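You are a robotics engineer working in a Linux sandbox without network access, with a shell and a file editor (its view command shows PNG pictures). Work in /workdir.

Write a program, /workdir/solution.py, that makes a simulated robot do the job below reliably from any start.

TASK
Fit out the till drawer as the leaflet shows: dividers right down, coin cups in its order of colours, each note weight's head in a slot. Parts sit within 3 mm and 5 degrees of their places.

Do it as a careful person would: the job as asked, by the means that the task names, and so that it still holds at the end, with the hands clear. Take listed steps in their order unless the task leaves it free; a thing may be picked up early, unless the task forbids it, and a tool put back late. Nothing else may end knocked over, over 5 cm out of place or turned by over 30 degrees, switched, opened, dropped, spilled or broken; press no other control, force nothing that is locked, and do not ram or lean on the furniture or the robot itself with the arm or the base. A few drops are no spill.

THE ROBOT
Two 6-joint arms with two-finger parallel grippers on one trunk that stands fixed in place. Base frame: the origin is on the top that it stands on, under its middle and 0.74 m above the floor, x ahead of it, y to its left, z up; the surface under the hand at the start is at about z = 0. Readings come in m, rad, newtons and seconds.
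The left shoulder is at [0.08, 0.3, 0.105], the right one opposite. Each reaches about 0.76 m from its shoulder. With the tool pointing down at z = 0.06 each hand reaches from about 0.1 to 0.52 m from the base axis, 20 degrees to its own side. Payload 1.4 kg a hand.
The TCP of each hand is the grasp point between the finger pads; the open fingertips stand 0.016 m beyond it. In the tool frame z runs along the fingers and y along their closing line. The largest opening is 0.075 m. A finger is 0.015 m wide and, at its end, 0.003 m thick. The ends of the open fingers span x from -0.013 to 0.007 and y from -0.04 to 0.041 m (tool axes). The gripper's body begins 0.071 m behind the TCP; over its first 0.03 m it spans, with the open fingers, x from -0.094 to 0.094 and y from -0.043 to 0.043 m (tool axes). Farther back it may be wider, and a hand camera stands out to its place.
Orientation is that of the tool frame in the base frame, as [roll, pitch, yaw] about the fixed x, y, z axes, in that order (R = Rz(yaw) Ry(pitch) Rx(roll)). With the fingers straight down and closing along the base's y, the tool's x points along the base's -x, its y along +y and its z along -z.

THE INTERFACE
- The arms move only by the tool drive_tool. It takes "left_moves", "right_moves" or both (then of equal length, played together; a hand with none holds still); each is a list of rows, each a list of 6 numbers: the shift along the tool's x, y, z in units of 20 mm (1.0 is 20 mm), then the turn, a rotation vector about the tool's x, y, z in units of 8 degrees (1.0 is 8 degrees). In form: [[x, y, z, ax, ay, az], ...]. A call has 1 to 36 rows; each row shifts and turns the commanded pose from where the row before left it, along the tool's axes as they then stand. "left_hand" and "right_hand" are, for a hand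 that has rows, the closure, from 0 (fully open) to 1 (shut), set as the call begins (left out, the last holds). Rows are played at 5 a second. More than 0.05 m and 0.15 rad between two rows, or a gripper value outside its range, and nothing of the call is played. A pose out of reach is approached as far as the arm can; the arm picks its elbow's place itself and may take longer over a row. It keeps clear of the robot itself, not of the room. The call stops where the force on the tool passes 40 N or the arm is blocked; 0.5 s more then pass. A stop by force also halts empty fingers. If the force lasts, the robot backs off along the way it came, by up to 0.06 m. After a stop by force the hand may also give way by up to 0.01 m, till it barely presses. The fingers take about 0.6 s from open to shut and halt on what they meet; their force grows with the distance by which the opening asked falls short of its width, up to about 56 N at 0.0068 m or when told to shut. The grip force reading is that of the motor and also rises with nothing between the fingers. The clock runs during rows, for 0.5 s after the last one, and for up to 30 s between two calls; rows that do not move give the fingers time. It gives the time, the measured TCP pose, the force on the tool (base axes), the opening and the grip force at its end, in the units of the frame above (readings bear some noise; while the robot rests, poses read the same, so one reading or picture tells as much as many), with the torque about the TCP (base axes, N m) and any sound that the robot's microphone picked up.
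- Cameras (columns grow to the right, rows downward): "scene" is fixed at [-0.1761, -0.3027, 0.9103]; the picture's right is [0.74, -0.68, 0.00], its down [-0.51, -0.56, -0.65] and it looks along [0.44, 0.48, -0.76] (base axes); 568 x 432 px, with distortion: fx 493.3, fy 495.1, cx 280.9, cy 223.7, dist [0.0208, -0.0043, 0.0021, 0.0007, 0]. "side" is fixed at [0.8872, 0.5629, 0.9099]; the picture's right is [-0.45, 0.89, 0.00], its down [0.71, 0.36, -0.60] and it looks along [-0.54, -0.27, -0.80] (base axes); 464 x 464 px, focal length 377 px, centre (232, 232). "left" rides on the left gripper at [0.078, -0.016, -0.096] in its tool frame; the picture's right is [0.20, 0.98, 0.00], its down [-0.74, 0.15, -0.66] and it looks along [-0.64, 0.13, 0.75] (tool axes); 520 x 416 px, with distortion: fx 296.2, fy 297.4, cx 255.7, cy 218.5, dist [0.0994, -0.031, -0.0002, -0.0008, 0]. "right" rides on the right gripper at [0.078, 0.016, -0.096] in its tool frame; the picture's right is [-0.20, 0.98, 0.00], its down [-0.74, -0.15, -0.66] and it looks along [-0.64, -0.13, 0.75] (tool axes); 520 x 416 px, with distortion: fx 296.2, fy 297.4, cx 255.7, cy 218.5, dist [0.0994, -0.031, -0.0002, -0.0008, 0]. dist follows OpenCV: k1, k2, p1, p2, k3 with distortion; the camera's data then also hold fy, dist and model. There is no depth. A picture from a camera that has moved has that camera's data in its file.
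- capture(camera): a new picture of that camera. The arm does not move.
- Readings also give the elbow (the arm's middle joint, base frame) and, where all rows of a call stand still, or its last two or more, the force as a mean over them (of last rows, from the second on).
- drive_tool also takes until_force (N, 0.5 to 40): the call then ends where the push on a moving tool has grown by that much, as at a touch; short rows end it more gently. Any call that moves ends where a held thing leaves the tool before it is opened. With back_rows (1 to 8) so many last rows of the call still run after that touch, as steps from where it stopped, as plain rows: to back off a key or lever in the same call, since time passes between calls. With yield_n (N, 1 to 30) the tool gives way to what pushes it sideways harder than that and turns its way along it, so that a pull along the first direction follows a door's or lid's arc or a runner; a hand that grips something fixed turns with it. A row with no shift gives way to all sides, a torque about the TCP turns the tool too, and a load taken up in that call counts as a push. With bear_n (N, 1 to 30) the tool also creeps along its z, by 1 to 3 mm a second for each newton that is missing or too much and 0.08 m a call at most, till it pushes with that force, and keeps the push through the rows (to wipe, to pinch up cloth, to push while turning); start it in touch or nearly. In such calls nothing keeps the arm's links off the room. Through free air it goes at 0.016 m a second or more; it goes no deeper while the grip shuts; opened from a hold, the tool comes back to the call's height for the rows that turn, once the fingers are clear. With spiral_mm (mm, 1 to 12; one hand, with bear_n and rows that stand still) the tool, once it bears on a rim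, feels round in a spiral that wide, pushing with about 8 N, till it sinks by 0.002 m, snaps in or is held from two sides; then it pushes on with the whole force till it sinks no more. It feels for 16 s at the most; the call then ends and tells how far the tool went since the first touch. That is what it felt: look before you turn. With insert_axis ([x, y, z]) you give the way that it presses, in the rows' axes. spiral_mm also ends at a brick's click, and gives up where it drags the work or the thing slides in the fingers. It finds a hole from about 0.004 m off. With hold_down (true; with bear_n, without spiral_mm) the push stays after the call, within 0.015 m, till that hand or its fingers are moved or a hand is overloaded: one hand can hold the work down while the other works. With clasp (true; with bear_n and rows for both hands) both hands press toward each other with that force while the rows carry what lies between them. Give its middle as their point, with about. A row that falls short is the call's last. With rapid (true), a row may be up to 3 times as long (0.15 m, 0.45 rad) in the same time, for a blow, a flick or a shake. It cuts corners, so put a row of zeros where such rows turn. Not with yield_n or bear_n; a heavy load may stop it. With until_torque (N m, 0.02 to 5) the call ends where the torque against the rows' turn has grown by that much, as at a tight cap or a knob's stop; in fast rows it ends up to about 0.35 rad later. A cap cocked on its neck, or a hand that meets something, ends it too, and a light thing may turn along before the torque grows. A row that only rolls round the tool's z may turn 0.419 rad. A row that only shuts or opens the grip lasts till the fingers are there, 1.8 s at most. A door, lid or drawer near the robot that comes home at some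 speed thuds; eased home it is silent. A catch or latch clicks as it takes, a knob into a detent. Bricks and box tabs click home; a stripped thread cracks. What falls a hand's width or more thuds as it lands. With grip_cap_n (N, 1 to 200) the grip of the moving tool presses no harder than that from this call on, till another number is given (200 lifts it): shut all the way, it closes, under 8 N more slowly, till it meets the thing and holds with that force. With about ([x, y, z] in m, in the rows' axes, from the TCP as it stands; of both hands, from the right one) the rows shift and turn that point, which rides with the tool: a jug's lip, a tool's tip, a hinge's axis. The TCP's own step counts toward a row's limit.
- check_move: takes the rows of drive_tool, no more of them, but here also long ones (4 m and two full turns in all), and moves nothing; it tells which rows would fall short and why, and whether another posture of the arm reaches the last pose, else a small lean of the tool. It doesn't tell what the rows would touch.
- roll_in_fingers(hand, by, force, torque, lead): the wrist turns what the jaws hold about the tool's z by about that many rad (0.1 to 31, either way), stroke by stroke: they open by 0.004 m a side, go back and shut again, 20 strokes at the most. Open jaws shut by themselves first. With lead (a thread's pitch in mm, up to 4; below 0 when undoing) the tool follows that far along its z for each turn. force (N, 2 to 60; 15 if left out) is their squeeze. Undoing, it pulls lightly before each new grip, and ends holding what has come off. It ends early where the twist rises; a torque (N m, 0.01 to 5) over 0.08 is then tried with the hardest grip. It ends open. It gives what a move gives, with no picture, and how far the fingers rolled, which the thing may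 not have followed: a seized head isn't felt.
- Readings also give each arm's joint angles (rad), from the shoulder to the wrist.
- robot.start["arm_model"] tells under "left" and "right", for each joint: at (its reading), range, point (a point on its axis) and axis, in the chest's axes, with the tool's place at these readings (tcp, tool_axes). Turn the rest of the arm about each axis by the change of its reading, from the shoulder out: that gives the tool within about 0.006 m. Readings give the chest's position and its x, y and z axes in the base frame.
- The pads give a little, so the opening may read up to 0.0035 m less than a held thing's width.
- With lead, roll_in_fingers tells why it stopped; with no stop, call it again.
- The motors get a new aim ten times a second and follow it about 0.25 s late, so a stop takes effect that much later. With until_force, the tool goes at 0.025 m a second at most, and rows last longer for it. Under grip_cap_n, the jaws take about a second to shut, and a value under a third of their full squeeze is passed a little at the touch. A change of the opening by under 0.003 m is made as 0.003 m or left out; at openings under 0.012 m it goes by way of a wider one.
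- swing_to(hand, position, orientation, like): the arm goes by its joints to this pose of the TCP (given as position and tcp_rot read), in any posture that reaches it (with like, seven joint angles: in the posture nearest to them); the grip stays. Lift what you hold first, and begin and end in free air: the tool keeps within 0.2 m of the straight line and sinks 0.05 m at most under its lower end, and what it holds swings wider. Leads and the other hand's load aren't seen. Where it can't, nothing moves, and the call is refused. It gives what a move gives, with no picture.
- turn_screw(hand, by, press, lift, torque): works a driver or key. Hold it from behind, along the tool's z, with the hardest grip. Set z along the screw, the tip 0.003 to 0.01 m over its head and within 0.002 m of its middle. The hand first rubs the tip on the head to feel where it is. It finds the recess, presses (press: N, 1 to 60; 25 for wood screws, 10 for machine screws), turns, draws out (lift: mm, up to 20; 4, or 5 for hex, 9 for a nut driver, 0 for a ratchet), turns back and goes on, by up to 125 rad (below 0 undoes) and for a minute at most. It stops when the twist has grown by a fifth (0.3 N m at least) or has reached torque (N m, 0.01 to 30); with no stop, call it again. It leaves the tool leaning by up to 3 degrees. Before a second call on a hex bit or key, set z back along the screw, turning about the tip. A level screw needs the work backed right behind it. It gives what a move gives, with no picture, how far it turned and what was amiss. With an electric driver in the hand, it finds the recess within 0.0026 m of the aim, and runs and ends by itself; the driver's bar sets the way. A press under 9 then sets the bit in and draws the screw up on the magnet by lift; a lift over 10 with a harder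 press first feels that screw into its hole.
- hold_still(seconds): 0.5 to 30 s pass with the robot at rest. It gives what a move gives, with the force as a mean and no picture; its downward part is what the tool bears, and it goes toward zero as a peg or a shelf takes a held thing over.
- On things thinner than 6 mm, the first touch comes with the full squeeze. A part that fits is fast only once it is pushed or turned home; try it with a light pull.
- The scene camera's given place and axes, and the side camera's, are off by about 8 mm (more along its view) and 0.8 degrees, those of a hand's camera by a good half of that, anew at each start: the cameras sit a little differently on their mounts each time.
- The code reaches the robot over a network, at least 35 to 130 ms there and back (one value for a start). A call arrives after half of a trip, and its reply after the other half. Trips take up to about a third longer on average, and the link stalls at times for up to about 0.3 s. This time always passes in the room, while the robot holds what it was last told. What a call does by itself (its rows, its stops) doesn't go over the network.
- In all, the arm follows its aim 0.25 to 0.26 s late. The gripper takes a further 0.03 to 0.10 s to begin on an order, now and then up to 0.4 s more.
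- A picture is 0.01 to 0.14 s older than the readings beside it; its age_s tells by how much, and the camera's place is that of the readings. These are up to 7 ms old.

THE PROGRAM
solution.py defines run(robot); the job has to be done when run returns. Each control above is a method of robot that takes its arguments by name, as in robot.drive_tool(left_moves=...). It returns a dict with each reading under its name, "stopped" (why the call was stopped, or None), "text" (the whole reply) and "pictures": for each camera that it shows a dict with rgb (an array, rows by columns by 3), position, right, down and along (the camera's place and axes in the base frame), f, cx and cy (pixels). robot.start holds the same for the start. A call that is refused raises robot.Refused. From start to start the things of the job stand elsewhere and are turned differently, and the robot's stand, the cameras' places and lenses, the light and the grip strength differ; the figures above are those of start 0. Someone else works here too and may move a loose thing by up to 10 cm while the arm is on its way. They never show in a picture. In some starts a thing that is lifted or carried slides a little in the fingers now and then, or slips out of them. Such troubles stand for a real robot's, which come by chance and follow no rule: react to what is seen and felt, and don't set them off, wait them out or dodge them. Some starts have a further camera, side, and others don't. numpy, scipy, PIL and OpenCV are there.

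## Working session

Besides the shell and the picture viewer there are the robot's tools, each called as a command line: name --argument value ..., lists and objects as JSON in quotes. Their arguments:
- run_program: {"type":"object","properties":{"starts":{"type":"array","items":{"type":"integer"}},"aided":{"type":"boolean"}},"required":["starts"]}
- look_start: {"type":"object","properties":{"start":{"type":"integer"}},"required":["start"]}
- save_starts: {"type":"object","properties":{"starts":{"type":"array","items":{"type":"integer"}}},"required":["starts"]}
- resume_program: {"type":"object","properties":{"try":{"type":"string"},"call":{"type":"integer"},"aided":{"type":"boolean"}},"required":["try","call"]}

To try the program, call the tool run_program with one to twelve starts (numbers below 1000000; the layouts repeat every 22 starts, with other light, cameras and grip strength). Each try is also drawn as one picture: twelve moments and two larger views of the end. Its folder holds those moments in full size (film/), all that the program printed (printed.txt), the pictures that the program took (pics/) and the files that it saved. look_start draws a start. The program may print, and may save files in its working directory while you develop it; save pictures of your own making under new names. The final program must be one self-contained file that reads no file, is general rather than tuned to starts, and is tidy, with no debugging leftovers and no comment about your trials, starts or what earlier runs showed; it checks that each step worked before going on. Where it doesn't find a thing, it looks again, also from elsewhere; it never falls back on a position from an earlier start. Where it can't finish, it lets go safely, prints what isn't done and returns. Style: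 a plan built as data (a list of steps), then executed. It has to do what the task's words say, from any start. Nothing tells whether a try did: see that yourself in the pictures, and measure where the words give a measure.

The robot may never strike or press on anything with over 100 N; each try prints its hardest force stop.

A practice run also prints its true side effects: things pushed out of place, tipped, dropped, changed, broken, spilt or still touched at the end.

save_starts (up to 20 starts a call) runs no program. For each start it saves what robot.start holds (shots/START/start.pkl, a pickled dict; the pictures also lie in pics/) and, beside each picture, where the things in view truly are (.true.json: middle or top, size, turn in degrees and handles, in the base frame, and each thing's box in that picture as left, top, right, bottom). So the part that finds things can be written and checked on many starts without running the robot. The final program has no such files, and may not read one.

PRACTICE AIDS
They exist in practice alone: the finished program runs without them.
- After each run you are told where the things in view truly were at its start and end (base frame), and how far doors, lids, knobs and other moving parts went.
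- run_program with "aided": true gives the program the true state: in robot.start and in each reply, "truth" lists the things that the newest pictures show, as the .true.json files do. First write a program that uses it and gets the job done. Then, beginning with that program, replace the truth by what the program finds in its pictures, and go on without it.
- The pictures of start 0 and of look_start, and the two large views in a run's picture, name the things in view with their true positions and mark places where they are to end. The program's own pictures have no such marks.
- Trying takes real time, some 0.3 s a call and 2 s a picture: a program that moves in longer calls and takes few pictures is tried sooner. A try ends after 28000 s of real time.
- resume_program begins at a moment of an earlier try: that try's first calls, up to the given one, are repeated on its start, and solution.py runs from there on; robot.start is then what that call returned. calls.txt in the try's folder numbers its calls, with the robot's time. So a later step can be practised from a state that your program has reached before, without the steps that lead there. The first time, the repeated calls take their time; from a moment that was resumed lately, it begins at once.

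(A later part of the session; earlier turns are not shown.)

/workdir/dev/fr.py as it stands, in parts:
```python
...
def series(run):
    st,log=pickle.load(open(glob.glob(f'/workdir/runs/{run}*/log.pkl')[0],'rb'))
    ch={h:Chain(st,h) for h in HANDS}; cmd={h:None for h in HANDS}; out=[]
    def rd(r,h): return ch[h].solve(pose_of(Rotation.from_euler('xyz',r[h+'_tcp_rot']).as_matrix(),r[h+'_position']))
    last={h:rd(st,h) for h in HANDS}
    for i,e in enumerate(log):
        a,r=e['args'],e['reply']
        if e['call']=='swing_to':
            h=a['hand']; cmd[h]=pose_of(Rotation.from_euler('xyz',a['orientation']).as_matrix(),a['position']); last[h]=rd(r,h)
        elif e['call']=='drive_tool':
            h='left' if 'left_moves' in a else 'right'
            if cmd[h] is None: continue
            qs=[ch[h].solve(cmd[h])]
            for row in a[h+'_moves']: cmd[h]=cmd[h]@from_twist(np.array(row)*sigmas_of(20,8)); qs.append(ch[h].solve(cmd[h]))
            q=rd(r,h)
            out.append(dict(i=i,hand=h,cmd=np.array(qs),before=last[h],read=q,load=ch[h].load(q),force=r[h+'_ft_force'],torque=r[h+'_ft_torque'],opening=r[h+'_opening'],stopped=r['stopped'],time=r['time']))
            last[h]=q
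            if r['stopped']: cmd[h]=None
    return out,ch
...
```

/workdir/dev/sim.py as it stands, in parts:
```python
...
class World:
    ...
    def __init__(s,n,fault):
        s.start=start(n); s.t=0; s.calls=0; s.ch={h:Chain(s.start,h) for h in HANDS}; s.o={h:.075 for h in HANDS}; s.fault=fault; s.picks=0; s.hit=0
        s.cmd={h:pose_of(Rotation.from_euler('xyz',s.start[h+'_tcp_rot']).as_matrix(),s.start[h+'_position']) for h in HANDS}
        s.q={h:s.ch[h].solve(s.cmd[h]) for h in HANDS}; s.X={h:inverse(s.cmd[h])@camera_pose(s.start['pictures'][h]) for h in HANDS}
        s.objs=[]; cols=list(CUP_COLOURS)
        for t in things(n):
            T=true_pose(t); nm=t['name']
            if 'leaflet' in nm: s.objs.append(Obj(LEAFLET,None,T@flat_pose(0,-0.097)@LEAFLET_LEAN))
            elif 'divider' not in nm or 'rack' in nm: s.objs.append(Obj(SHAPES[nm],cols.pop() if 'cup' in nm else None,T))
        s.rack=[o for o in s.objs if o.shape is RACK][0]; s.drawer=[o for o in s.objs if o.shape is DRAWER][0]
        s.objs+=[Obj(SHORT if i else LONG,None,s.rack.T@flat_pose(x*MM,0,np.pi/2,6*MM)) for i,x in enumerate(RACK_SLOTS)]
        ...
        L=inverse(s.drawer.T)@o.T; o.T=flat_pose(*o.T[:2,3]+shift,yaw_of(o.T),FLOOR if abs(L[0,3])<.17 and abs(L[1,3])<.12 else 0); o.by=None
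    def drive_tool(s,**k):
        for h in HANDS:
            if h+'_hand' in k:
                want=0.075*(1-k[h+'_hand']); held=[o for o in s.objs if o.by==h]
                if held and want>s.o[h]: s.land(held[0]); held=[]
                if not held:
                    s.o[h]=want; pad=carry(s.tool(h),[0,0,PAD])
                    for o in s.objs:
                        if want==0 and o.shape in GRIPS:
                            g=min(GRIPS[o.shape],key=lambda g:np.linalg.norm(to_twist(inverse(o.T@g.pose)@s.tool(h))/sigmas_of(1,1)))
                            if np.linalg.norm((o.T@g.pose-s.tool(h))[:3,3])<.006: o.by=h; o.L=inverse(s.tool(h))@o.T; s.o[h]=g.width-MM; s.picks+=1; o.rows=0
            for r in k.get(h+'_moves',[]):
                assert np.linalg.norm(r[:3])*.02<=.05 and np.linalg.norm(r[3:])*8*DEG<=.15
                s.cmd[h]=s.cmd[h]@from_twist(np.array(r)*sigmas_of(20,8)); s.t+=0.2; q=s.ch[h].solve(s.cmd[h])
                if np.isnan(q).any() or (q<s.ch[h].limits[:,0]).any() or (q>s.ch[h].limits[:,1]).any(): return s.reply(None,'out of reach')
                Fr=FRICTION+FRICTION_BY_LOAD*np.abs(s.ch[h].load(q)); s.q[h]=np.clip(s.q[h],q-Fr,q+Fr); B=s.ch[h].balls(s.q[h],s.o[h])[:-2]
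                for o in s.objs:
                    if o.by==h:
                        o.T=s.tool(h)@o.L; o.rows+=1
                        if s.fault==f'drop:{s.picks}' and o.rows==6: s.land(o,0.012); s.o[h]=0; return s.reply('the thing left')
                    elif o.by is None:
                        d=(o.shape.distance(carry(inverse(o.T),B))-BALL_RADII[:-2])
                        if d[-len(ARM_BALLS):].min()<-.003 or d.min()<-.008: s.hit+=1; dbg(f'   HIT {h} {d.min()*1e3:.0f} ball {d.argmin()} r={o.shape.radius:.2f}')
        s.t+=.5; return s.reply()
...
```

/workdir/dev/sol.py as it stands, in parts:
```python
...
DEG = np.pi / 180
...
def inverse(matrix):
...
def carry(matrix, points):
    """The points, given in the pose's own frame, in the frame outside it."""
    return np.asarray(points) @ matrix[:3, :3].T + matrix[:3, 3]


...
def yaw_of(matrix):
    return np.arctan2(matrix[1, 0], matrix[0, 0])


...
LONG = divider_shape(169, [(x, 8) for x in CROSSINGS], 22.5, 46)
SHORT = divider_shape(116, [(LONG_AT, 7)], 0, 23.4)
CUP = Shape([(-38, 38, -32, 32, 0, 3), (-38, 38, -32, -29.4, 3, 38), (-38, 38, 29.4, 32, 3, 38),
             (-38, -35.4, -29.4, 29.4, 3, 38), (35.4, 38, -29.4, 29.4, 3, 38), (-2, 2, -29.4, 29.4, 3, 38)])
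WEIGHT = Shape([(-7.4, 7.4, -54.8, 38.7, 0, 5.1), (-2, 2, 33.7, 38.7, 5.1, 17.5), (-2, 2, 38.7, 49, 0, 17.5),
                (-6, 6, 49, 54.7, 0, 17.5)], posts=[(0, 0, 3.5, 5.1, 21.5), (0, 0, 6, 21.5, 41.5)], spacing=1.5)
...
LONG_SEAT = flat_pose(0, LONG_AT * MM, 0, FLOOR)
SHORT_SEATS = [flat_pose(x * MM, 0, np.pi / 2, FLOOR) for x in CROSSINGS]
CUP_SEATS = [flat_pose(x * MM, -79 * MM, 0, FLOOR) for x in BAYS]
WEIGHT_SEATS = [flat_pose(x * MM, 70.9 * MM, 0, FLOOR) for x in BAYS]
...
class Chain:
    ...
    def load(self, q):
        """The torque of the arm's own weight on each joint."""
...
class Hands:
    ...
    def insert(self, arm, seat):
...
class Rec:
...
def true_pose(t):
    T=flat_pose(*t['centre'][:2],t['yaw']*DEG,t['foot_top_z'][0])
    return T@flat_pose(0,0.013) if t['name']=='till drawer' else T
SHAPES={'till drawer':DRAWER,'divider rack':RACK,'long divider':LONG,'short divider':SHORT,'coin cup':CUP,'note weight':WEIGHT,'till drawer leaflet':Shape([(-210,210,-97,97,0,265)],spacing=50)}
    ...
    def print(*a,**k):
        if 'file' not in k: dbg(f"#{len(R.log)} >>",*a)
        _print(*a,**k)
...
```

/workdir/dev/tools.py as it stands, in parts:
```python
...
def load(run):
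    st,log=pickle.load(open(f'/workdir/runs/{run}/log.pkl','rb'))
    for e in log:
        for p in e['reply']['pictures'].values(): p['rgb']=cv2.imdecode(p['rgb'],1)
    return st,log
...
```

run_program --starts '[67,68,69,70,76,77,83,84,85,86,87,88]' --aided true

```text
start 67: the program ran to its end; ended at 1616 s after 728 calls; force stops 0; side effects: none; picture: runs/026_start67/film.png
truly, at the start (base frame, m): till drawer middle [0.29, 0.308, 0.033], turned -88.0 degrees; long divider middle [0.395, 0.706, 0.029], turned 11.0 degrees; short divider middle [0.404, 0.657, 0.029], turned 11.0 degrees; short divider middle [0.414, 0.607, 0.029], turned 11.0 degrees; short divider middle [0.423, 0.558, 0.029], turned 11.0 degrees; coin cup middle [0.396, -0.077, 0.019], turned 171.0 degrees; coin cup middle [0.173, 0.043, 0.019], turned 117.0 degrees; coin cup middle [0.158, -0.121, 0.019], turned -32.0 degrees; coin cup middle [0.361, 0.057, 0.019], turned -95.0 degrees; note weight middle [0.475, 0.159, 0.021], turned -8.0 degrees; note weight middle [0.47, 0.017, 0.021], turned -90.0 degrees; note weight middle [0.625, -0.03, 0.021], turned -107.0 degrees; note weight middle [0.464, -0.175, 0.021], turned 101.0 degrees; till drawer leaflet middle [0.633, 0.259, 0.133], turned -93.0 degrees; divider rack middle [0.409, 0.632, 0.009], turned -79.0 degrees
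truly, at the end (base frame, m): till drawer middle [0.29, 0.307, 0.033], turned -88.0 degrees; long divider middle [0.26, 0.307, 0.031], turned -88.0 degrees; short divider middle [0.303, 0.308, 0.031], turned 2.0 degrees; short divider middle [0.306, 0.224, 0.031], turned 2.0 degrees; short divider middle [0.3, 0.392, 0.031], turned 2.0 degrees; coin cup middle [0.22, 0.431, 0.027], turned -88.0 degrees; coin cup middle [0.223, 0.347, 0.027], turned 92.0 degrees; coin cup middle [0.226, 0.263, 0.027], turned -88.0 degrees; coin cup middle [0.227, 0.179, 0.027], turned -88.0 degrees; note weight middle [0.378, 0.184, 0.029], turned -88.0 degrees; note weight middle [0.375, 0.268, 0.029], turned -88.0 degrees; note weight middle [0.37, 0.436, 0.029], turned -88.0 degrees; note weight middle [0.373, 0.352, 0.029], turned -88.0 degrees; divider rack middle [0.409, 0.632, 0.009], turned -79.0 degrees; till drawer leaflet middle [0.633, 0.259, 0.133], turned -93.0 degrees
the long divider: the long divider cannot be fitted with this grip; trying again
the coin cups: the blue cup slipped out of the right hand; trying again
The drawer is fitted out.

start 68: the program ran to its end; ended at 1473 s after 681 calls; force stops 0; side effects: none; picture: runs/026_start68/film.png
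truly, at the start (base frame, m): till drawer middle [0.308, -0.141, 0.033], turned -93.0 degrees; long divider middle [0.363, 0.283, 0.029], turned -12.0 degrees; short divider middle [0.353, 0.234, 0.029], turned -12.0 degrees; short divider middle [0.343, 0.185, 0.029], turned -12.0 degrees; short divider middle [0.333, 0.136, 0.029], turned -12.0 degrees; coin cup middle [0.32, -0.635, 0.019], turned -118.0 degrees; coin cup middle [0.263, -0.511, 0.019], turned 94.0 degrees; coin cup middle [0.047, -0.479, 0.019], turned -178.0 degrees; coin cup middle [0.249, -0.401, 0.019], turned -168.0 degrees; note weight middle [0.429, -0.417, 0.021], turned -87.0 degrees; note weight middle [0.567, -0.472, 0.021], turned -109.0 degrees; note weight middle [0.398, -0.54, 0.021], turned 91.0 degrees; note weight middle [0.581, -0.621, 0.021], turned 103.0 degrees; divider rack middle [0.348, 0.209, 0.009], turned -102.0 degrees
truly, at the end (base frame, m): till drawer middle [0.308, -0.141, 0.033], turned -93.0 degrees; long divider middle [0.277, -0.14, 0.031], turned -93.0 degrees; short divider middle [0.324, -0.058, 0.031], turned -3.0 degrees; short divider middle [0.316, -0.225, 0.031], turned -3.0 degrees; short divider middle [0.321, -0.142, 0.031], turned -3.0 degrees; coin cup middle [0.248, -0.013, 0.027], turned -93.0 degrees; coin cup middle [0.243, -0.096, 0.027], turned 87.0 degrees; coin cup middle [0.24, -0.18, 0.027], turned -93.0 degrees; coin cup middle [0.235, -0.264, 0.027], turned -93.0 degrees; note weight middle [0.386, -0.271, 0.029], turned -92.0 degrees; note weight middle [0.39, -0.187, 0.029], turned -93.0 degrees; note weight middle [0.394, -0.104, 0.029], turned -92.0 degrees; note weight middle [0.398, -0.019, 0.029], turned -92.0 degrees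; divider rack middle [0.348, 0.209, 0.009], turned -102.0 degrees
the short dividers: the short divider slipped out of the left hand; trying again
The drawer is fitted out.

start 69: the program ran to its end; ended at 1515 s after 705 calls; force stops 0; side effects: none; picture: runs/026_start69/film.png
truly, at the start (base frame, m): till drawer middle [0.319, 0.142, 0.033], turned -94.0 degrees; long divider middle [0.354, 0.585, 0.029], turned -23.0 degrees; short divider middle [0.335, 0.538, 0.029], turned -23.0 degrees; short divider middle [0.316, 0.492, 0.029], turned -23.0 degrees; short divider middle [0.296, 0.446, 0.029], turned -23.0 degrees; coin cup middle [0.286, -0.215, 0.019], turned 94.0 degrees; coin cup middle [0.107, -0.129, 0.019], turned -84.0 degrees; coin cup middle [0.185, -0.328, 0.019], turned 25.0 degrees; coin cup middle [0.315, -0.116, 0.019], turned -84.0 degrees; note weight middle [0.448, -0.086, 0.021], turned -86.0 degrees; note weight middle [0.629, -0.064, 0.021], turned -86.0 degrees; note weight middle [0.391, -0.234, 0.021], turned 69.0 degrees; note weight middle [0.614, -0.184, 0.021], turned 55.0 degrees; divider rack middle [0.325, 0.515, 0.009], turned -113.0 degrees
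truly, at the end (base frame, m): till drawer middle [0.319, 0.142, 0.033], turned -94.0 degrees; long divider middle [0.288, 0.144, 0.031], turned -94.0 degrees; short divider middle [0.325, 0.057, 0.031], turned -4.0 degrees; short divider middle [0.332, 0.141, 0.031], turned -4.0 degrees; short divider middle [0.337, 0.224, 0.031], turned -4.0 degrees; coin cup middle [0.262, 0.273, 0.027], turned 86.0 degrees; coin cup middle [0.255, 0.187, 0.027], turned -94.0 degrees; coin cup middle [0.249, 0.104, 0.027], turned 86.0 degrees; coin cup middle [0.244, 0.021, 0.027], turned -94.0 degrees; note weight middle [0.394, 0.01, 0.029], turned -95.0 degrees; note weight middle [0.4, 0.094, 0.029], turned -93.0 degrees; note weight middle [0.412, 0.261, 0.029], turned -94.0 degrees; note weight middle [0.406, 0.178, 0.029], turned -94.0 degrees; divider rack middle [0.325, 0.515, 0.009], turned -113.0 degrees
The drawer is fitted out.

start 70: the program ran to its end; ended at 1610 s after 703 calls; force stops 0; side effects: none; picture: runs/026_start70/film.png
truly, at the start (base frame, m): till drawer middle [0.314, 0.322, 0.033], turned 179.0 degrees; long divider middle [0.282, 0.678, 0.029], turned 15.0 degrees; short divider middle [0.295, 0.63, 0.029], turned 15.0 degrees; short divider middle [0.308, 0.582, 0.029], turned 15.0 degrees; short divider middle [0.321, 0.533, 0.029], turned 15.0 degrees; coin cup middle [0.36, -0.165, 0.019], turned -12.0 degrees; coin cup middle [0.225, 0.039, 0.019], turned -26.0 degrees; coin cup middle [0.232, -0.136, 0.019], turned 137.0 degrees; coin cup middle [0.373, 0.003, 0.019], turned -87.0 degrees; note weight middle [0.402, 0.102, 0.021], turned -87.0 degrees; note weight middle [0.555, 0.022, 0.021], turned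 -72.0 degrees; note weight middle [0.567, -0.052, 0.021], turned -102.0 degrees; note weight middle [0.549, -0.138, 0.021], turned -107.0 degrees; till drawer leaflet middle [0.677, 0.312, 0.133], turned -91.0 degrees; divider rack middle [0.301, 0.606, 0.009], turned -75.0 degrees
truly, at the end (base frame, m): till drawer middle [0.314, 0.322, 0.033], turned 179.0 degrees; long divider middle [0.314, 0.351, 0.031], turned -1.0 degrees; short divider middle [0.23, 0.309, 0.031], turned -91.0 degrees; short divider middle [0.398, 0.308, 0.031], turned -91.0 degrees; short divider middle [0.314, 0.309, 0.031], turned -91.0 degrees; coin cup middle [0.44, 0.386, 0.027], turned 179.0 degrees; coin cup middle [0.356, 0.387, 0.027], turned 180.0 degrees; coin cup middle [0.273, 0.388, 0.027], turned -1.0 degrees; coin cup middle [0.189, 0.389, 0.027], turned -1.0 degrees; note weight middle [0.356, 0.237, 0.029], turned 178.0 degrees; note weight middle [0.187, 0.239, 0.029], turned 180.0 degrees; note weight middle [0.44, 0.236, 0.029], turned 179.0 degrees; note weight middle [0.272, 0.238, 0.029], turned 179.0 degrees; divider rack middle [0.301, 0.606, 0.009], turned -75.0 degrees
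The drawer is fitted out.

start 76: the program ran to its end; ended at 1923 s after 910 calls; force stops 0; side effects: none; picture: runs/026_start76/film.png
truly, at the start (base frame, m): till drawer middle [0.332, 0.326, 0.033], turned -7.0 degrees; long divider middle [0.27, 0.685, 0.029], turned 1.0 degrees; short divider middle [0.271, 0.635, 0.029], turned 1.0 degrees; short divider middle [0.271, 0.585, 0.029], turned 1.0 degrees; short divider middle [0.272, 0.535, 0.029], turned 1.0 degrees; coin cup middle [0.463, -0.12, 0.019], turned -133.0 degrees; coin cup middle [0.18, 0.003, 0.019], turned -83.0 degrees; coin cup middle [0.351, -0.135, 0.019], turned 161.0 degrees; coin cup middle [0.295, 0.033, 0.019], turned -16.0 degrees; note weight middle [0.493, 0.062, 0.021], turned -59.0 degrees; note weight middle [0.437, 0.13, 0.021], turned -91.0 degrees; note weight middle [0.454, -0.034, 0.021], turned -83.0 degrees; note weight middle [0.598, -0.128, 0.021], turned 74.0 degrees; till drawer leaflet middle [0.669, 0.253, 0.133], turned -94.0 degrees; divider rack middle [0.271, 0.61, 0.009], turned -89.0 degrees
truly, at the end (base frame, m): till drawer middle [0.332, 0.326, 0.033], turned -7.0 degrees; long divider middle [0.328, 0.297, 0.031], turned -7.0 degrees; short divider middle [0.416, 0.331, 0.031], turned 83.0 degrees; short divider middle [0.25, 0.349, 0.031], turned 83.0 degrees; short divider middle [0.333, 0.339, 0.031], turned 83.0 degrees; coin cup middle [0.198, 0.276, 0.027], turned -6.0 degrees; coin cup middle [0.282, 0.266, 0.027], turned 173.0 degrees; coin cup middle [0.366, 0.257, 0.027], turned 173.0 degrees; coin cup middle [0.449, 0.247, 0.027], turned 173.0 degrees; note weight middle [0.468, 0.396, 0.029], turned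 -5.0 degrees; note weight middle [0.384, 0.406, 0.029], turned -6.0 degrees; note weight middle [0.3, 0.415, 0.029], turned -6.0 degrees; note weight middle [0.217, 0.424, 0.029], turned -7.0 degrees; divider rack middle [0.271, 0.611, 0.009], turned -89.0 degrees
the coin cups: the red cup did not go in; trying again
the note weights: the note weight cannot be fitted with this grip; trying again
The drawer is fitted out.

start 77: the program ran to its end; ended at 1307 s after 618 calls; force stops 0; side effects: none; picture: runs/026_start77/film.png
truly, at the start (base frame, m): till drawer middle [0.267, 0.002, 0.033], turned -82.0 degrees; long divider middle [0.259, 0.411, 0.029], turned -7.0 degrees; short divider middle [0.253, 0.362, 0.029], turned -7.0 degrees; short divider middle [0.246, 0.312, 0.029], turned -7.0 degrees; short divider middle [0.24, 0.263, 0.029], turned -7.0 degrees; coin cup middle [0.29, -0.448, 0.019], turned -28.0 degrees; coin cup middle [0.026, -0.133, 0.019], turned -100.0 degrees; coin cup middle [0.111, -0.489, 0.019], turned 80.0 degrees; coin cup middle [0.246, -0.273, 0.019], turned 163.0 degrees; note weight middle [0.434, -0.252, 0.021], turned -91.0 degrees; note weight middle [0.361, -0.362, 0.021], turned -107.0 degrees; note weight middle [0.513, -0.371, 0.021], turned 133.0 degrees; note weight middle [0.433, -0.49, 0.021], turned 95.0 degrees; divider rack middle [0.249, 0.337, 0.009], turned -97.0 degrees; till drawer leaflet middle [0.563, 0.011, 0.133], turned -87.0 degrees
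truly, at the end (base frame, m): till drawer middle [0.262, 0.005, 0.033], turned -81.0 degrees; long divider middle [0.232, 0.0, 0.031], turned -81.0 degrees; short divider middle [0.261, 0.09, 0.031], turned 9.0 degrees; short divider middle [0.274, 0.007, 0.031], turned 9.0 degrees; short divider middle [0.288, -0.076, 0.031], turned 9.0 degrees; coin cup middle [0.176, 0.118, 0.027], turned 99.0 degrees; coin cup middle [0.189, 0.035, 0.027], turned -81.0 degrees; coin cup middle [0.203, -0.047, 0.027], turned 99.0 degrees; coin cup middle [0.216, -0.129, 0.027], turned 99.0 degrees; note weight middle [0.351, -0.023, 0.029], turned -81.0 degrees; note weight middle [0.365, -0.106, 0.029], turned -81.0 degrees; note weight middle [0.326, 0.143, 0.029], turned -81.0 degrees; note weight middle [0.338, 0.06, 0.029], turned -80.0 degrees; divider rack middle [0.249, 0.337, 0.009], turned -97.0 degrees
The drawer is fitted out.

start 83: the program ran to its end; ended at 1393 s after 631 calls; force stops 0; side effects: none; picture: runs/026_start83/film.png
truly, at the start (base frame, m): till drawer middle [0.31, 0.303, 0.033], turned -91.0 degrees; long divider middle [0.332, 0.723, 0.029], turned 20.0 degrees; short divider middle [0.349, 0.676, 0.029], turned 20.0 degrees; short divider middle [0.366, 0.629, 0.029], turned 20.0 degrees; short divider middle [0.383, 0.582, 0.029], turned 20.0 degrees; coin cup middle [0.479, -0.216, 0.019], turned 176.0 degrees; coin cup middle [0.206, 0.036, 0.019], turned 24.0 degrees; coin cup middle [0.187, -0.092, 0.019], turned 137.0 degrees; coin cup middle [0.326, 0.049, 0.019], turned -88.0 degrees; note weight middle [0.484, 0.058, 0.021], turned -80.0 degrees; note weight middle [0.476, 0.0, 0.021], turned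 -90.0 degrees; note weight middle [0.405, -0.058, 0.021], turned -77.0 degrees; note weight middle [0.559, -0.062, 0.021], turned 60.0 degrees; till drawer leaflet middle [0.661, 0.3, 0.133], turned -92.0 degrees; divider rack middle [0.357, 0.652, 0.009], turned -70.0 degrees
truly, at the end (base frame, m): till drawer middle [0.31, 0.303, 0.033], turned -91.0 degrees; long divider middle [0.28, 0.303, 0.031], turned 89.0 degrees; short divider middle [0.324, 0.387, 0.031], turned -1.0 degrees; short divider middle [0.322, 0.219, 0.031], turned -1.0 degrees; short divider middle [0.323, 0.303, 0.031], turned -1.0 degrees; coin cup middle [0.245, 0.431, 0.027], turned -91.0 degrees; coin cup middle [0.244, 0.346, 0.027], turned 89.0 degrees; coin cup middle [0.243, 0.262, 0.027], turned 90.0 degrees; coin cup middle [0.242, 0.178, 0.027], turned -91.0 degrees; note weight middle [0.393, 0.176, 0.029], turned -90.0 degrees; note weight middle [0.395, 0.345, 0.029], turned -91.0 degrees; note weight middle [0.394, 0.26, 0.029], turned -90.0 degrees; note weight middle [0.396, 0.429, 0.029], turned -91.0 degrees; divider rack middle [0.357, 0.653, 0.009], turned -70.0 degrees
The drawer is fitted out.

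start 84: the program ran to its end; ended at 2111 s after 1049 calls; force stops 0; side effects: none; picture: runs/026_start84/film.png
truly, at the start (base frame, m): till drawer middle [0.304, 0.131, 0.033], turned -88.0 degrees; long divider middle [0.339, 0.565, 0.029], turned -21.0 degrees; short divider middle [0.321, 0.518, 0.029], turned -21.0 degrees; short divider middle [0.303, 0.471, 0.029], turned -21.0 degrees; short divider middle [0.286, 0.424, 0.029], turned -21.0 degrees; coin cup middle [0.354, -0.349, 0.019], turned -115.0 degrees; coin cup middle [0.09, -0.079, 0.019], turned -102.0 degrees; coin cup middle [0.279, -0.24, 0.019], turned 88.0 degrees; coin cup middle [0.287, -0.127, 0.019], turned -97.0 degrees; note weight middle [0.537, -0.057, 0.021], turned 121.0 degrees; note weight middle [0.524, -0.161, 0.021], turned 81.0 degrees; note weight middle [0.611, -0.237, 0.021], turned -118.0 degrees; note weight middle [0.448, -0.269, 0.021], turned -5.0 degrees; divider rack middle [0.312, 0.495, 0.009], turned -111.0 degrees; till drawer leaflet middle [0.595, 0.229, 0.133], turned -95.0 degrees
truly, at the end (base frame, m): till drawer middle [0.304, 0.131, 0.033], turned -88.0 degrees; long divider middle [0.274, 0.13, 0.031], turned -88.0 degrees; short divider middle [0.32, 0.047, 0.031], turned 2.0 degrees; short divider middle [0.317, 0.131, 0.031], turned 2.0 degrees; short divider middle [0.314, 0.215, 0.031], turned 2.0 degrees; coin cup middle [0.233, 0.254, 0.027], turned -88.0 degrees; coin cup middle [0.237, 0.171, 0.027], turned 92.0 degrees; coin cup middle [0.239, 0.086, 0.027], turned 92.0 degrees; coin cup middle [0.242, 0.003, 0.027], turned -88.0 degrees; note weight middle [0.387, 0.175, 0.029], turned -88.0 degrees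; note weight middle [0.384, 0.26, 0.029], turned -88.0 degrees; note weight middle [0.39, 0.093, 0.029], turned -88.0 degrees; note weight middle [0.392, 0.009, 0.029], turned -89.0 degrees; divider rack middle [0.312, 0.494, 0.009], turned -111.0 degrees
the note weights: the note weight did not go in; trying again
The drawer is fitted out.

start 85: the program ran to its end; ended at 1451 s after 672 calls; force stops 0; side effects: none; picture: runs/026_start85/film.png
truly, at the start (base frame, m): till drawer middle [0.288, 0.116, 0.033], turned -90.0 degrees; long divider middle [0.391, 0.518, 0.029], turned -1.0 degrees; short divider middle [0.39, 0.468, 0.029], turned -1.0 degrees; short divider middle [0.39, 0.418, 0.029], turned -1.0 degrees; short divider middle [0.389, 0.368, 0.029], turned -1.0 degrees; coin cup middle [0.3, -0.284, 0.019], turned -97.0 degrees; coin cup middle [0.181, -0.196, 0.019], turned -112.0 degrees; coin cup middle [0.224, -0.39, 0.019], turned 93.0 degrees; coin cup middle [0.303, -0.183, 0.019], turned -91.0 degrees; note weight middle [0.453, -0.143, 0.021], turned 78.0 degrees; note weight middle [0.455, -0.187, 0.021], turned -88.0 degrees; note weight middle [0.504, -0.279, 0.021], turned 31.0 degrees; note weight middle [0.382, -0.298, 0.021], turned -4.0 degrees; divider rack middle [0.39, 0.443, 0.009], turned -91.0 degrees; till drawer leaflet middle [0.603, 0.128, 0.133], turned -90.0 degrees
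truly, at the end (base frame, m): till drawer middle [0.288, 0.116, 0.033], turned -90.0 degrees; long divider middle [0.257, 0.116, 0.031], turned -90.0 degrees; short divider middle [0.301, 0.032, 0.031], turned 0.0 degrees; short divider middle [0.301, 0.115, 0.031], turned 0.0 degrees; short divider middle [0.3, 0.2, 0.031], turned 0.0 degrees; coin cup middle [0.221, 0.242, 0.027], turned -89.0 degrees; coin cup middle [0.222, 0.157, 0.027], turned -90.0 degrees; coin cup middle [0.221, 0.073, 0.027], turned 90.0 degrees; coin cup middle [0.222, -0.01, 0.027], turned -90.0 degrees; note weight middle [0.372, 0.158, 0.029], turned -90.0 degrees; note weight middle [0.372, -0.01, 0.029], turned -91.0 degrees; note weight middle [0.371, 0.243, 0.029], turned -90.0 degrees; note weight middle [0.372, 0.073, 0.029], turned -89.0 degrees; divider rack middle [0.39, 0.443, 0.009], turned -91.0 degrees
The drawer is fitted out.

start 86: the program ran to its end; ended at 1645 s after 729 calls; force stops 0; side effects: none; picture: runs/026_start86/film.png
truly, at the start (base frame, m): till drawer middle [0.32, 0.315, 0.033], turned 89.0 degrees; long divider middle [0.262, 0.709, 0.029], turned 5.0 degrees; short divider middle [0.267, 0.66, 0.029], turned 5.0 degrees; short divider middle [0.272, 0.61, 0.029], turned 5.0 degrees; short divider middle [0.276, 0.56, 0.029], turned 5.0 degrees; coin cup middle [0.38, -0.085, 0.019], turned -37.0 degrees; coin cup middle [0.148, 0.028, 0.019], turned 49.0 degrees; coin cup middle [0.214, -0.166, 0.019], turned 145.0 degrees; coin cup middle [0.317, 0.038, 0.019], turned -62.0 degrees; note weight middle [0.598, 0.113, 0.021], turned -87.0 degrees; note weight middle [0.536, 0.048, 0.021], turned 89.0 degrees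; note weight middle [0.571, -0.081, 0.021], turned -158.0 degrees; note weight middle [0.51, -0.19, 0.021], turned -90.0 degrees; till drawer leaflet middle [0.619, 0.395, 0.133], turned -94.0 degrees; divider rack middle [0.269, 0.635, 0.009], turned -85.0 degrees
truly, at the end (base frame, m): till drawer middle [0.32, 0.315, 0.033], turned 89.0 degrees; long divider middle [0.349, 0.315, 0.031], turned 89.0 degrees; short divider middle [0.307, 0.316, 0.031], turned 179.0 degrees; short divider middle [0.308, 0.399, 0.031], turned 179.0 degrees; short divider middle [0.305, 0.232, 0.031], turned 179.0 degrees; coin cup middle [0.383, 0.187, 0.027], turned 89.0 degrees; coin cup middle [0.384, 0.272, 0.027], turned 89.0 degrees; coin cup middle [0.387, 0.356, 0.027], turned -92.0 degrees; coin cup middle [0.388, 0.439, 0.027], turned -92.0 degrees; note weight middle [0.234, 0.275, 0.029], turned 89.0 degrees; note weight middle [0.235, 0.359, 0.029], turned 89.0 degrees; note weight middle [0.237, 0.443, 0.029], turned 89.0 degrees; note weight middle [0.233, 0.191, 0.029], turned 89.0 degrees; divider rack middle [0.269, 0.635, 0.009], turned -85.0 degrees; till drawer leaflet middle [0.619, 0.395, 0.133], turned -94.0 degrees
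The drawer is fitted out.

start 87: the program ran to its end; ended at 1614 s after 748 calls; force stops 0; side effects: none; picture: runs/026_start87/film.png
truly, at the start (base frame, m): till drawer middle [0.297, 0.246, 0.033], turned -83.0 degrees; long divider middle [0.397, 0.671, 0.029], turned 9.0 degrees; short divider middle [0.405, 0.621, 0.029], turned 9.0 degrees; short divider middle [0.413, 0.572, 0.029], turned 9.0 degrees; short divider middle [0.42, 0.522, 0.029], turned 9.0 degrees; coin cup middle [0.405, -0.197, 0.019], turned -70.0 degrees; coin cup middle [0.151, -0.032, 0.019], turned -63.0 degrees; coin cup middle [0.277, -0.192, 0.019], turned -162.0 degrees; coin cup middle [0.262, -0.058, 0.019], turned -109.0 degrees; note weight middle [0.472, -0.002, 0.021], turned -82.0 degrees; note weight middle [0.473, -0.06, 0.021], turned -96.0 degrees; note weight middle [0.445, -0.1, 0.021], turned -90.0 degrees; note weight middle [0.613, -0.039, 0.021], turned 91.0 degrees; divider rack middle [0.409, 0.597, 0.009], turned -81.0 degrees
truly, at the end (base frame, m): till drawer middle [0.297, 0.246, 0.033], turned -83.0 degrees; long divider middle [0.268, 0.242, 0.031], turned -83.0 degrees; short divider middle [0.299, 0.331, 0.031], turned 7.0 degrees; short divider middle [0.321, 0.164, 0.031], turned 7.0 degrees; short divider middle [0.31, 0.248, 0.031], turned 7.0 degrees; coin cup middle [0.216, 0.363, 0.027], turned -82.0 degrees; coin cup middle [0.226, 0.279, 0.027], turned 98.0 degrees; coin cup middle [0.237, 0.196, 0.027], turned -83.0 degrees; coin cup middle [0.247, 0.112, 0.027], turned -83.0 degrees; note weight middle [0.386, 0.216, 0.029], turned -83.0 degrees; note weight middle [0.375, 0.299, 0.029], turned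 -83.0 degrees; note weight middle [0.397, 0.131, 0.029], turned -82.0 degrees; note weight middle [0.364, 0.382, 0.029], turned -83.0 degrees; divider rack middle [0.409, 0.599, 0.009], turned -81.0 degrees; till drawer leaflet middle [0.595, 0.25, 0.133], turned -87.0 degrees
the coin cups: the yellow cup did not go in; trying again
The drawer is fitted out.

start 88: the program ran to its end; ended at 1001 s after 482 calls; force stops 0; side effects: none; picture: runs/026_start88/film.png
truly, at the start (base frame, m): till drawer middle [0.343, 0.311, 0.033], turned -95.0 degrees; long divider middle [0.321, 0.736, 0.029], turned 9.0 degrees; short divider middle [0.329, 0.687, 0.029], turned 9.0 degrees; short divider middle [0.336, 0.637, 0.029], turned 9.0 degrees; short divider middle [0.344, 0.588, 0.029], turned 9.0 degrees; coin cup middle [0.337, -0.126, 0.019], turned 120.0 degrees; coin cup middle [0.177, -0.001, 0.019], turned -17.0 degrees; coin cup middle [0.186, -0.118, 0.019], turned -144.0 degrees; coin cup middle [0.311, 0.048, 0.019], turned 8.0 degrees; note weight middle [0.556, 0.067, 0.021], turned -103.0 degrees; note weight middle [0.462, 0.019, 0.021], turned -89.0 degrees; note weight middle [0.551, -0.062, 0.021], turned 110.0 degrees; note weight middle [0.498, -0.171, 0.021], turned -53.0 degrees; till drawer leaflet middle [0.685, 0.342, 0.133], turned -90.0 degrees; divider rack middle [0.332, 0.662, 0.009], turned -81.0 degrees
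truly, at the end (base frame, m): till drawer middle [0.343, 0.311, 0.033], turned -95.0 degrees; long divider middle [0.313, 0.314, 0.031], turned 85.0 degrees; short divider middle [0.329, 0.687, 0.029], turned 9.0 degrees; short divider middle [0.364, 0.545, 0.003], turned 9.0 degrees; short divider middle [0.356, 0.31, 0.031], turned -5.0 degrees; coin cup middle [0.337, -0.126, 0.019], turned 120.0 degrees; coin cup middle [0.177, -0.001, 0.019], turned -17.0 degrees; coin cup middle [0.186, -0.118, 0.019], turned -144.0 degrees; coin cup middle [0.311, 0.048, 0.019], turned 8.0 degrees; note weight middle [0.556, 0.067, 0.021], turned -103.0 degrees; note weight middle [0.462, 0.019, 0.021], turned -89.0 degrees; note weight middle [0.551, -0.062, 0.021], turned 110.0 degrees; note weight middle [0.498, -0.171, 0.021], turned -53.0 degrees; divider rack middle [0.332, 0.662, 0.009], turned -81.0 degrees
the short dividers: the short divider slipped out of the left hand; trying again
Not done: the short dividers, the coin cups, the note weights (the short divider was not found).
```

```bash
cd /workdir; sort -k2 -n /tmp/mem.txt | tail -n 2; pkill -f "seq 1 400"; cat > dev/endcheck.py <<'EOF'
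"""endcheck.py RUN...: last true places of seated parts against their seats (aided runs)"""
import sys; sys.path.insert(0,'/workdir/dev')
from tools import *
from sol import *
for d in sorted(sum([glob.glob(f'/workdir/runs/{a}') for a in sys.argv[1:]],[])):
    try: st,log=pickle.load(open(d+'/log.pkl','rb'))
    except FileNotFoundError: continue
    res={}
    for e in log:
        T=e['reply'].get('truth') or []; D=[t for t in T if t['name']=='till drawer']
        if not D: continue
        B=inverse(true_pose(D[0]))
        for t in T:
            sh=SHAPES[t['name']]; seats={LONG:[LONG_SEAT],SHORT:SHORT_SEATS,CUP:CUP_SEATS,WEIGHT:WEIGHT_SEATS}.get(sh,[])
            for i,s in enumerate(seats):
                c=carry(B,t['centre']); off=(c-carry(s,sh.middle))*1e3
                if np.abs(off).max()<12: res[t['name'][:2],i]=np.r_[off,(t['yaw']-D[0]['yaw']-yaw_of(s)/DEG+90)%180-90]
    print(d.split('/')[-1],len(res),' '.join(f"{k}:"+','.join(f'{x:.1f}' for x in max([v for kk,v in res.items() if kk[0]==k],key=lambda v:np.linalg.norm(v[:3]))) for k in ('lo','sh','co','no') if any(kk[0]==k for kk in res)))
EOF
python dev/endcheck.py '026_*' '025_*'
```

```text
13:27 2764 1220 316652 python3.13 316052 python3.13 306352 python3.13 
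13:27 2766 1218 316500 python3.13 316044 python3.13 303280 python3.13 Traceback (most recent call last):
  File "/workdir/dev/endcheck.py", line 14, in <module>
    sh=SHAPES[t['name']]; seats={LONG:[LONG_SEAT],SHORT:SHORT_SEATS,CUP:CUP_SEATS,WEIGHT:WEIGHT_SEATS}.get(sh,[])
       ~~~~~~^^^^^^^^^^^
KeyError: 'touch-up tin'
```

View /workdir/runs/026_start88/film.png

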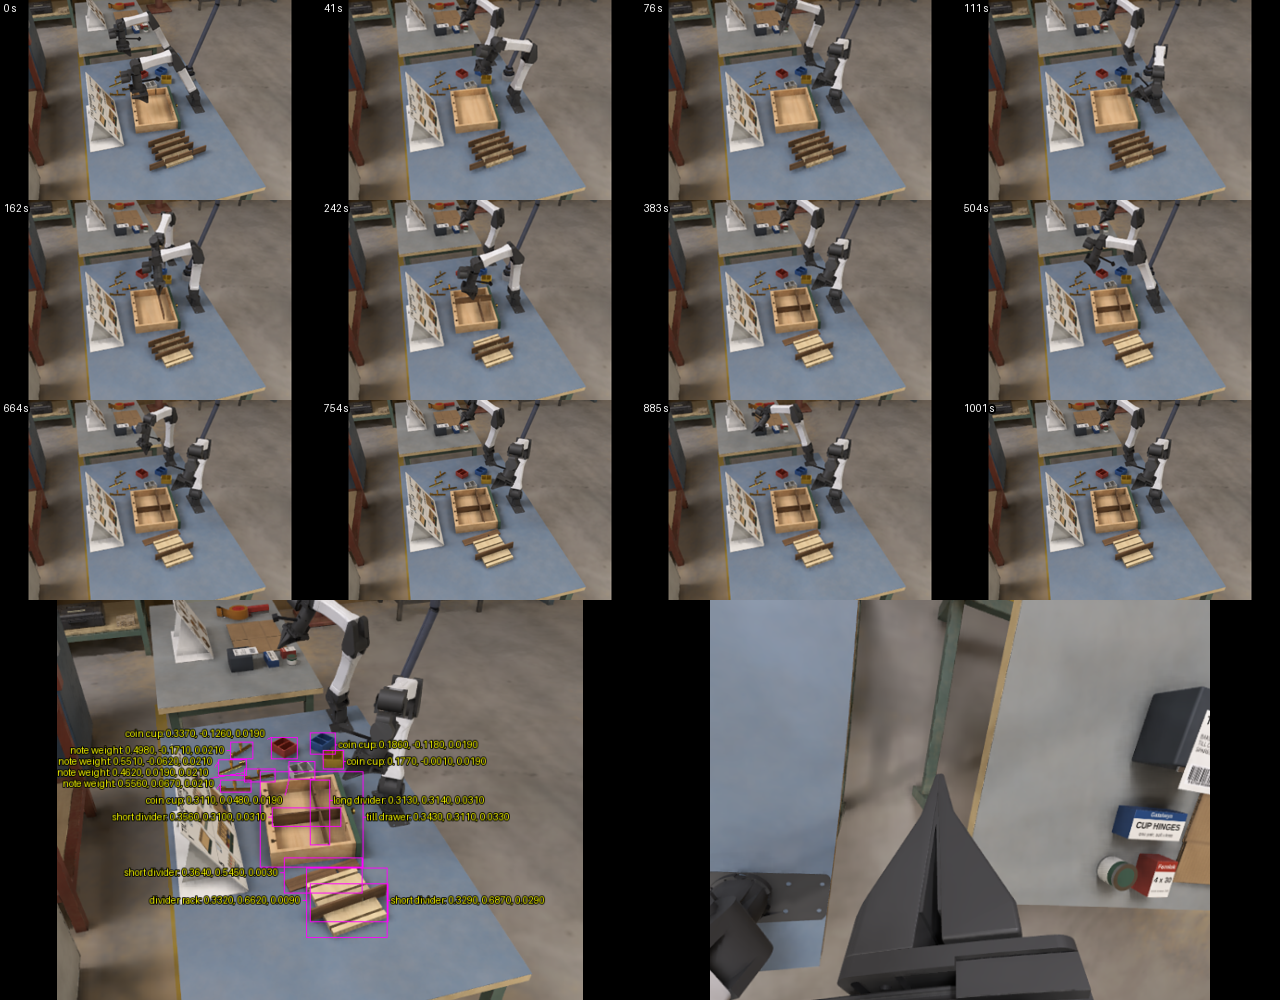

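```bash
cd /workdir && sed -i "s/sh=SHAPES\[t\['name'\]\]/sh=SHAPES.get(t['name'])/" dev/endcheck.py; python dev/endcheck.py '026_*' '025_*'; cat > /tmp/t.py <<'EOF'
import sys; sys.path.insert(0,'/workdir/dev')
from tools import *
for run in ['026_start67','026_start68','026_start88']:
    st,log=pickle.load(open(f'/workdir/runs/{run}/log.pkl','rb'))
    for i,e in enumerate(log):
        r=e['reply']
        if r.get('stopped') and 'left the tool' in r['stopped'].lower():
            h='left' if 'left_moves' in e['args'] else 'right'
            p=[x['reply'] for x in log[:i] if x['call']=='drive_tool'][-1]; print(run,i,len(e['args'][h+'_moves']),r['stopped'][:20],p['time'],p[h+'_position'],r['time'],r[h+'_position'],r.get('sound'),r['text'][-100:].replace('\n',' '))
EOF
python /tmp/t.py; for s in 67 68 88; do grep -B2 -A3 slipped runs/026_start$s/dbg.txt | cut -c1-150; done
```

```text
025_start1 7 lo:-0.0,-0.0,0.0,0.0 sh:0.5,1.0,0.0,0.0 co:-0.4,-0.6,0.0,0.0
025_start12 12 lo:-0.0,-0.0,0.0,0.0 sh:0.4,-1.1,0.0,0.0 co:0.7,0.4,0.0,0.0 no:-1.0,0.8,0.3,0.0
025_start13 2 sh:-0.2,-1.5,4.0,0.0
025_start14 12 lo:0.4,-0.1,0.0,0.0 sh:-0.4,0.4,0.0,0.0 co:-0.5,1.1,0.0,0.0 no:-1.4,0.7,0.3,-2.0
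025_start15 3 lo:0.4,-0.1,0.0,0.0 sh:0.5,-0.6,0.0,0.0
025_start16 12 lo:0.0,-0.0,0.0,0.0 sh:-0.5,-0.9,0.0,0.0 co:0.3,-2.4,0.0,0.0 no:-2.0,-1.3,0.3,0.0
025_start5 12 lo:0.0,0.9,0.0,0.0 sh:0.3,-0.1,0.0,0.0 co:1.5,0.0,0.0,0.0 no:0.2,1.3,0.3,1.0
025_start6 12 lo:-0.4,-0.1,-0.0,0.0 sh:-0.5,0.7,-0.0,0.0 co:-1.7,-0.4,-0.0,0.0 no:1.1,1.6,0.2,0.0
025_start7 12 lo:0.0,-0.0,0.0,0.0 sh:0.0,-0.0,0.0,0.0 co:-1.0,1.0,0.0,-1.0 no:-1.0,0.1,0.3,0.0
025_start8 0 
025_start9 12 lo:0.6,-0.1,-0.0,0.0 sh:1.2,-0.5,-0.0,0.0 co:0.5,1.1,-0.0,0.0 no:1.5,0.9,0.2,0.0
026_start67 12 lo:-1.0,0.0,0.0,0.0 sh:-0.6,-0.0,0.0,0.0 co:-0.3,-1.4,0.0,0.0 no:-0.1,0.7,0.3,0.0
026_start68 12 lo:0.6,-1.0,-0.0,0.0 sh:0.3,-1.4,-0.0,0.0 co:1.3,-0.6,-0.0,0.0 no:-0.3,0.8,0.2,1.0
026_start69 12 lo:0.2,-1.1,0.0,0.0 sh:0.9,-0.8,0.0,0.0 co:1.6,-1.0,0.0,0.0 no:0.8,0.6,0.3,0.0
026_start70 12 lo:0.5,1.0,0.0,0.0 sh:-0.2,1.5,0.0,0.0 co:0.2,1.2,0.0,0.0 no:-1.5,0.9,0.3,0.0
026_start76 12 lo:-0.4,0.7,0.0,0.0 sh:-1.2,2.2,0.0,0.0 co:-0.2,1.8,0.0,0.0 no:0.5,2.2,0.3,2.0
026_start77 12 lo:0.2,-0.4,0.0,0.0 sh:-0.1,-0.8,0.0,0.0 co:0.9,-1.4,0.0,0.0 no:-0.3,1.0,0.3,0.0
026_start83 12 lo:0.5,0.0,-0.0,0.0 sh:-0.2,-0.5,-0.0,0.0 co:-0.8,-1.2,-0.0,0.0 no:-1.5,0.4,0.2,0.0
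026_start84 12 lo:-0.0,-0.0,0.0,0.0 sh:0.5,0.1,0.0,0.0 co:0.6,-0.7,0.0,0.0 no:-1.0,0.8,0.3,0.0
026_start85 12 lo:0.0,-1.0,0.0,0.0 sh:0.0,-1.0,0.0,0.0 co:1.0,-1.0,0.0,0.0 no:-1.0,-0.9,0.3,0.0
026_start86 12 lo:0.5,1.0,-0.0,0.0 sh:0.8,0.5,-0.0,0.0 co:0.1,1.3,-0.0,0.0 no:0.5,1.9,0.2,0.0
026_start87 12 lo:0.4,0.7,0.0,0.0 sh:0.3,0.8,0.0,0.0 co:0.9,0.0,0.0,0.0 no:-1.4,0.8,0.3,0.0
026_start88 2 lo:-0.4,-0.1,-0.0,0.0 sh:-0.1,0.0,-0.0,0.0
026_start67 438 18 stopped in row 18 (r 969.1 [0.146, -0.1006, 0.0332] 973.4 [0.1463, -0.1017, 0.1046] None ped in row 18 (right hand): the held thing left the tool; the commanded pose is now the measured one
026_start68 223 18 stopped in row 17 (l 504.8 [0.3563, 0.178, 0.0454] 508.6 [0.3578, 0.1799, 0.1149] None pped in row 17 (left hand): the held thing left the tool; the commanded pose is now the measured one
026_start88 154 24 stopped in row 7 (le 332.3 [0.3324, 0.6439, 0.1167] 335.8 [0.3876, 0.5365, 0.127] None opped in row 7 (left hand): the held thing left the tool; the commanded pose is now the measured one
#431 PICK blue cup right cost 6.7 final False spot [0.0 0.0 29.0] lean -0 t=2109
   at grip [1.4 -0.2 0.3][0.2 0.3 -0.1] b63 opening 3.4
#439 >> the coin cups: the blue cup slipped out of the right hand; trying again
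#439 locate blue cup -> #442 [175.6 -92.9 0.0][-0.0 -0.0 114.1]
#442 PICK blue cup left cost 3.5 final True spot [0.0 10.0 29.0] lean 8 t=2137
   at grip [-0.3 1.9 -0.1][-0.7 -0.2 -0.1] b72 opening 3.4
#212 PICK short divider left cost 6.5 final False spot [15.0 0.0 33.0] lean -0 t=1099
   at grip [0.1 -1.7 -0.6][-0.1 0.1 0.1] s86 opening 5.1
#224 >> the short dividers: the short divider slipped out of the left hand; trying again
#224 locate short divider -> #227 [347.0 179.6 -0.0][-0.0 0.0 -11.6]
#227 PICK short divider left cost 6.9 final False spot [15.0 0.0 33.0] lean -0 t=1149
   at grip [0.9 -0.4 1.1][-0.1 -0.1 0.1] s90 opening 5.1
#141 PICK short divider left cost 1.1 final True spot [0.0 0.0 33.0] lean -16 t=678
   at grip [-0.1 -1.5 -0.9][0.1 0.1 -0.1] s77 opening 5.3
#155 >> the short dividers: the short divider slipped out of the left hand; trying again
#155 locate short divider #480 >> Not done: the short dividers, the coin cups, the note weights (the short divider was not found).
```

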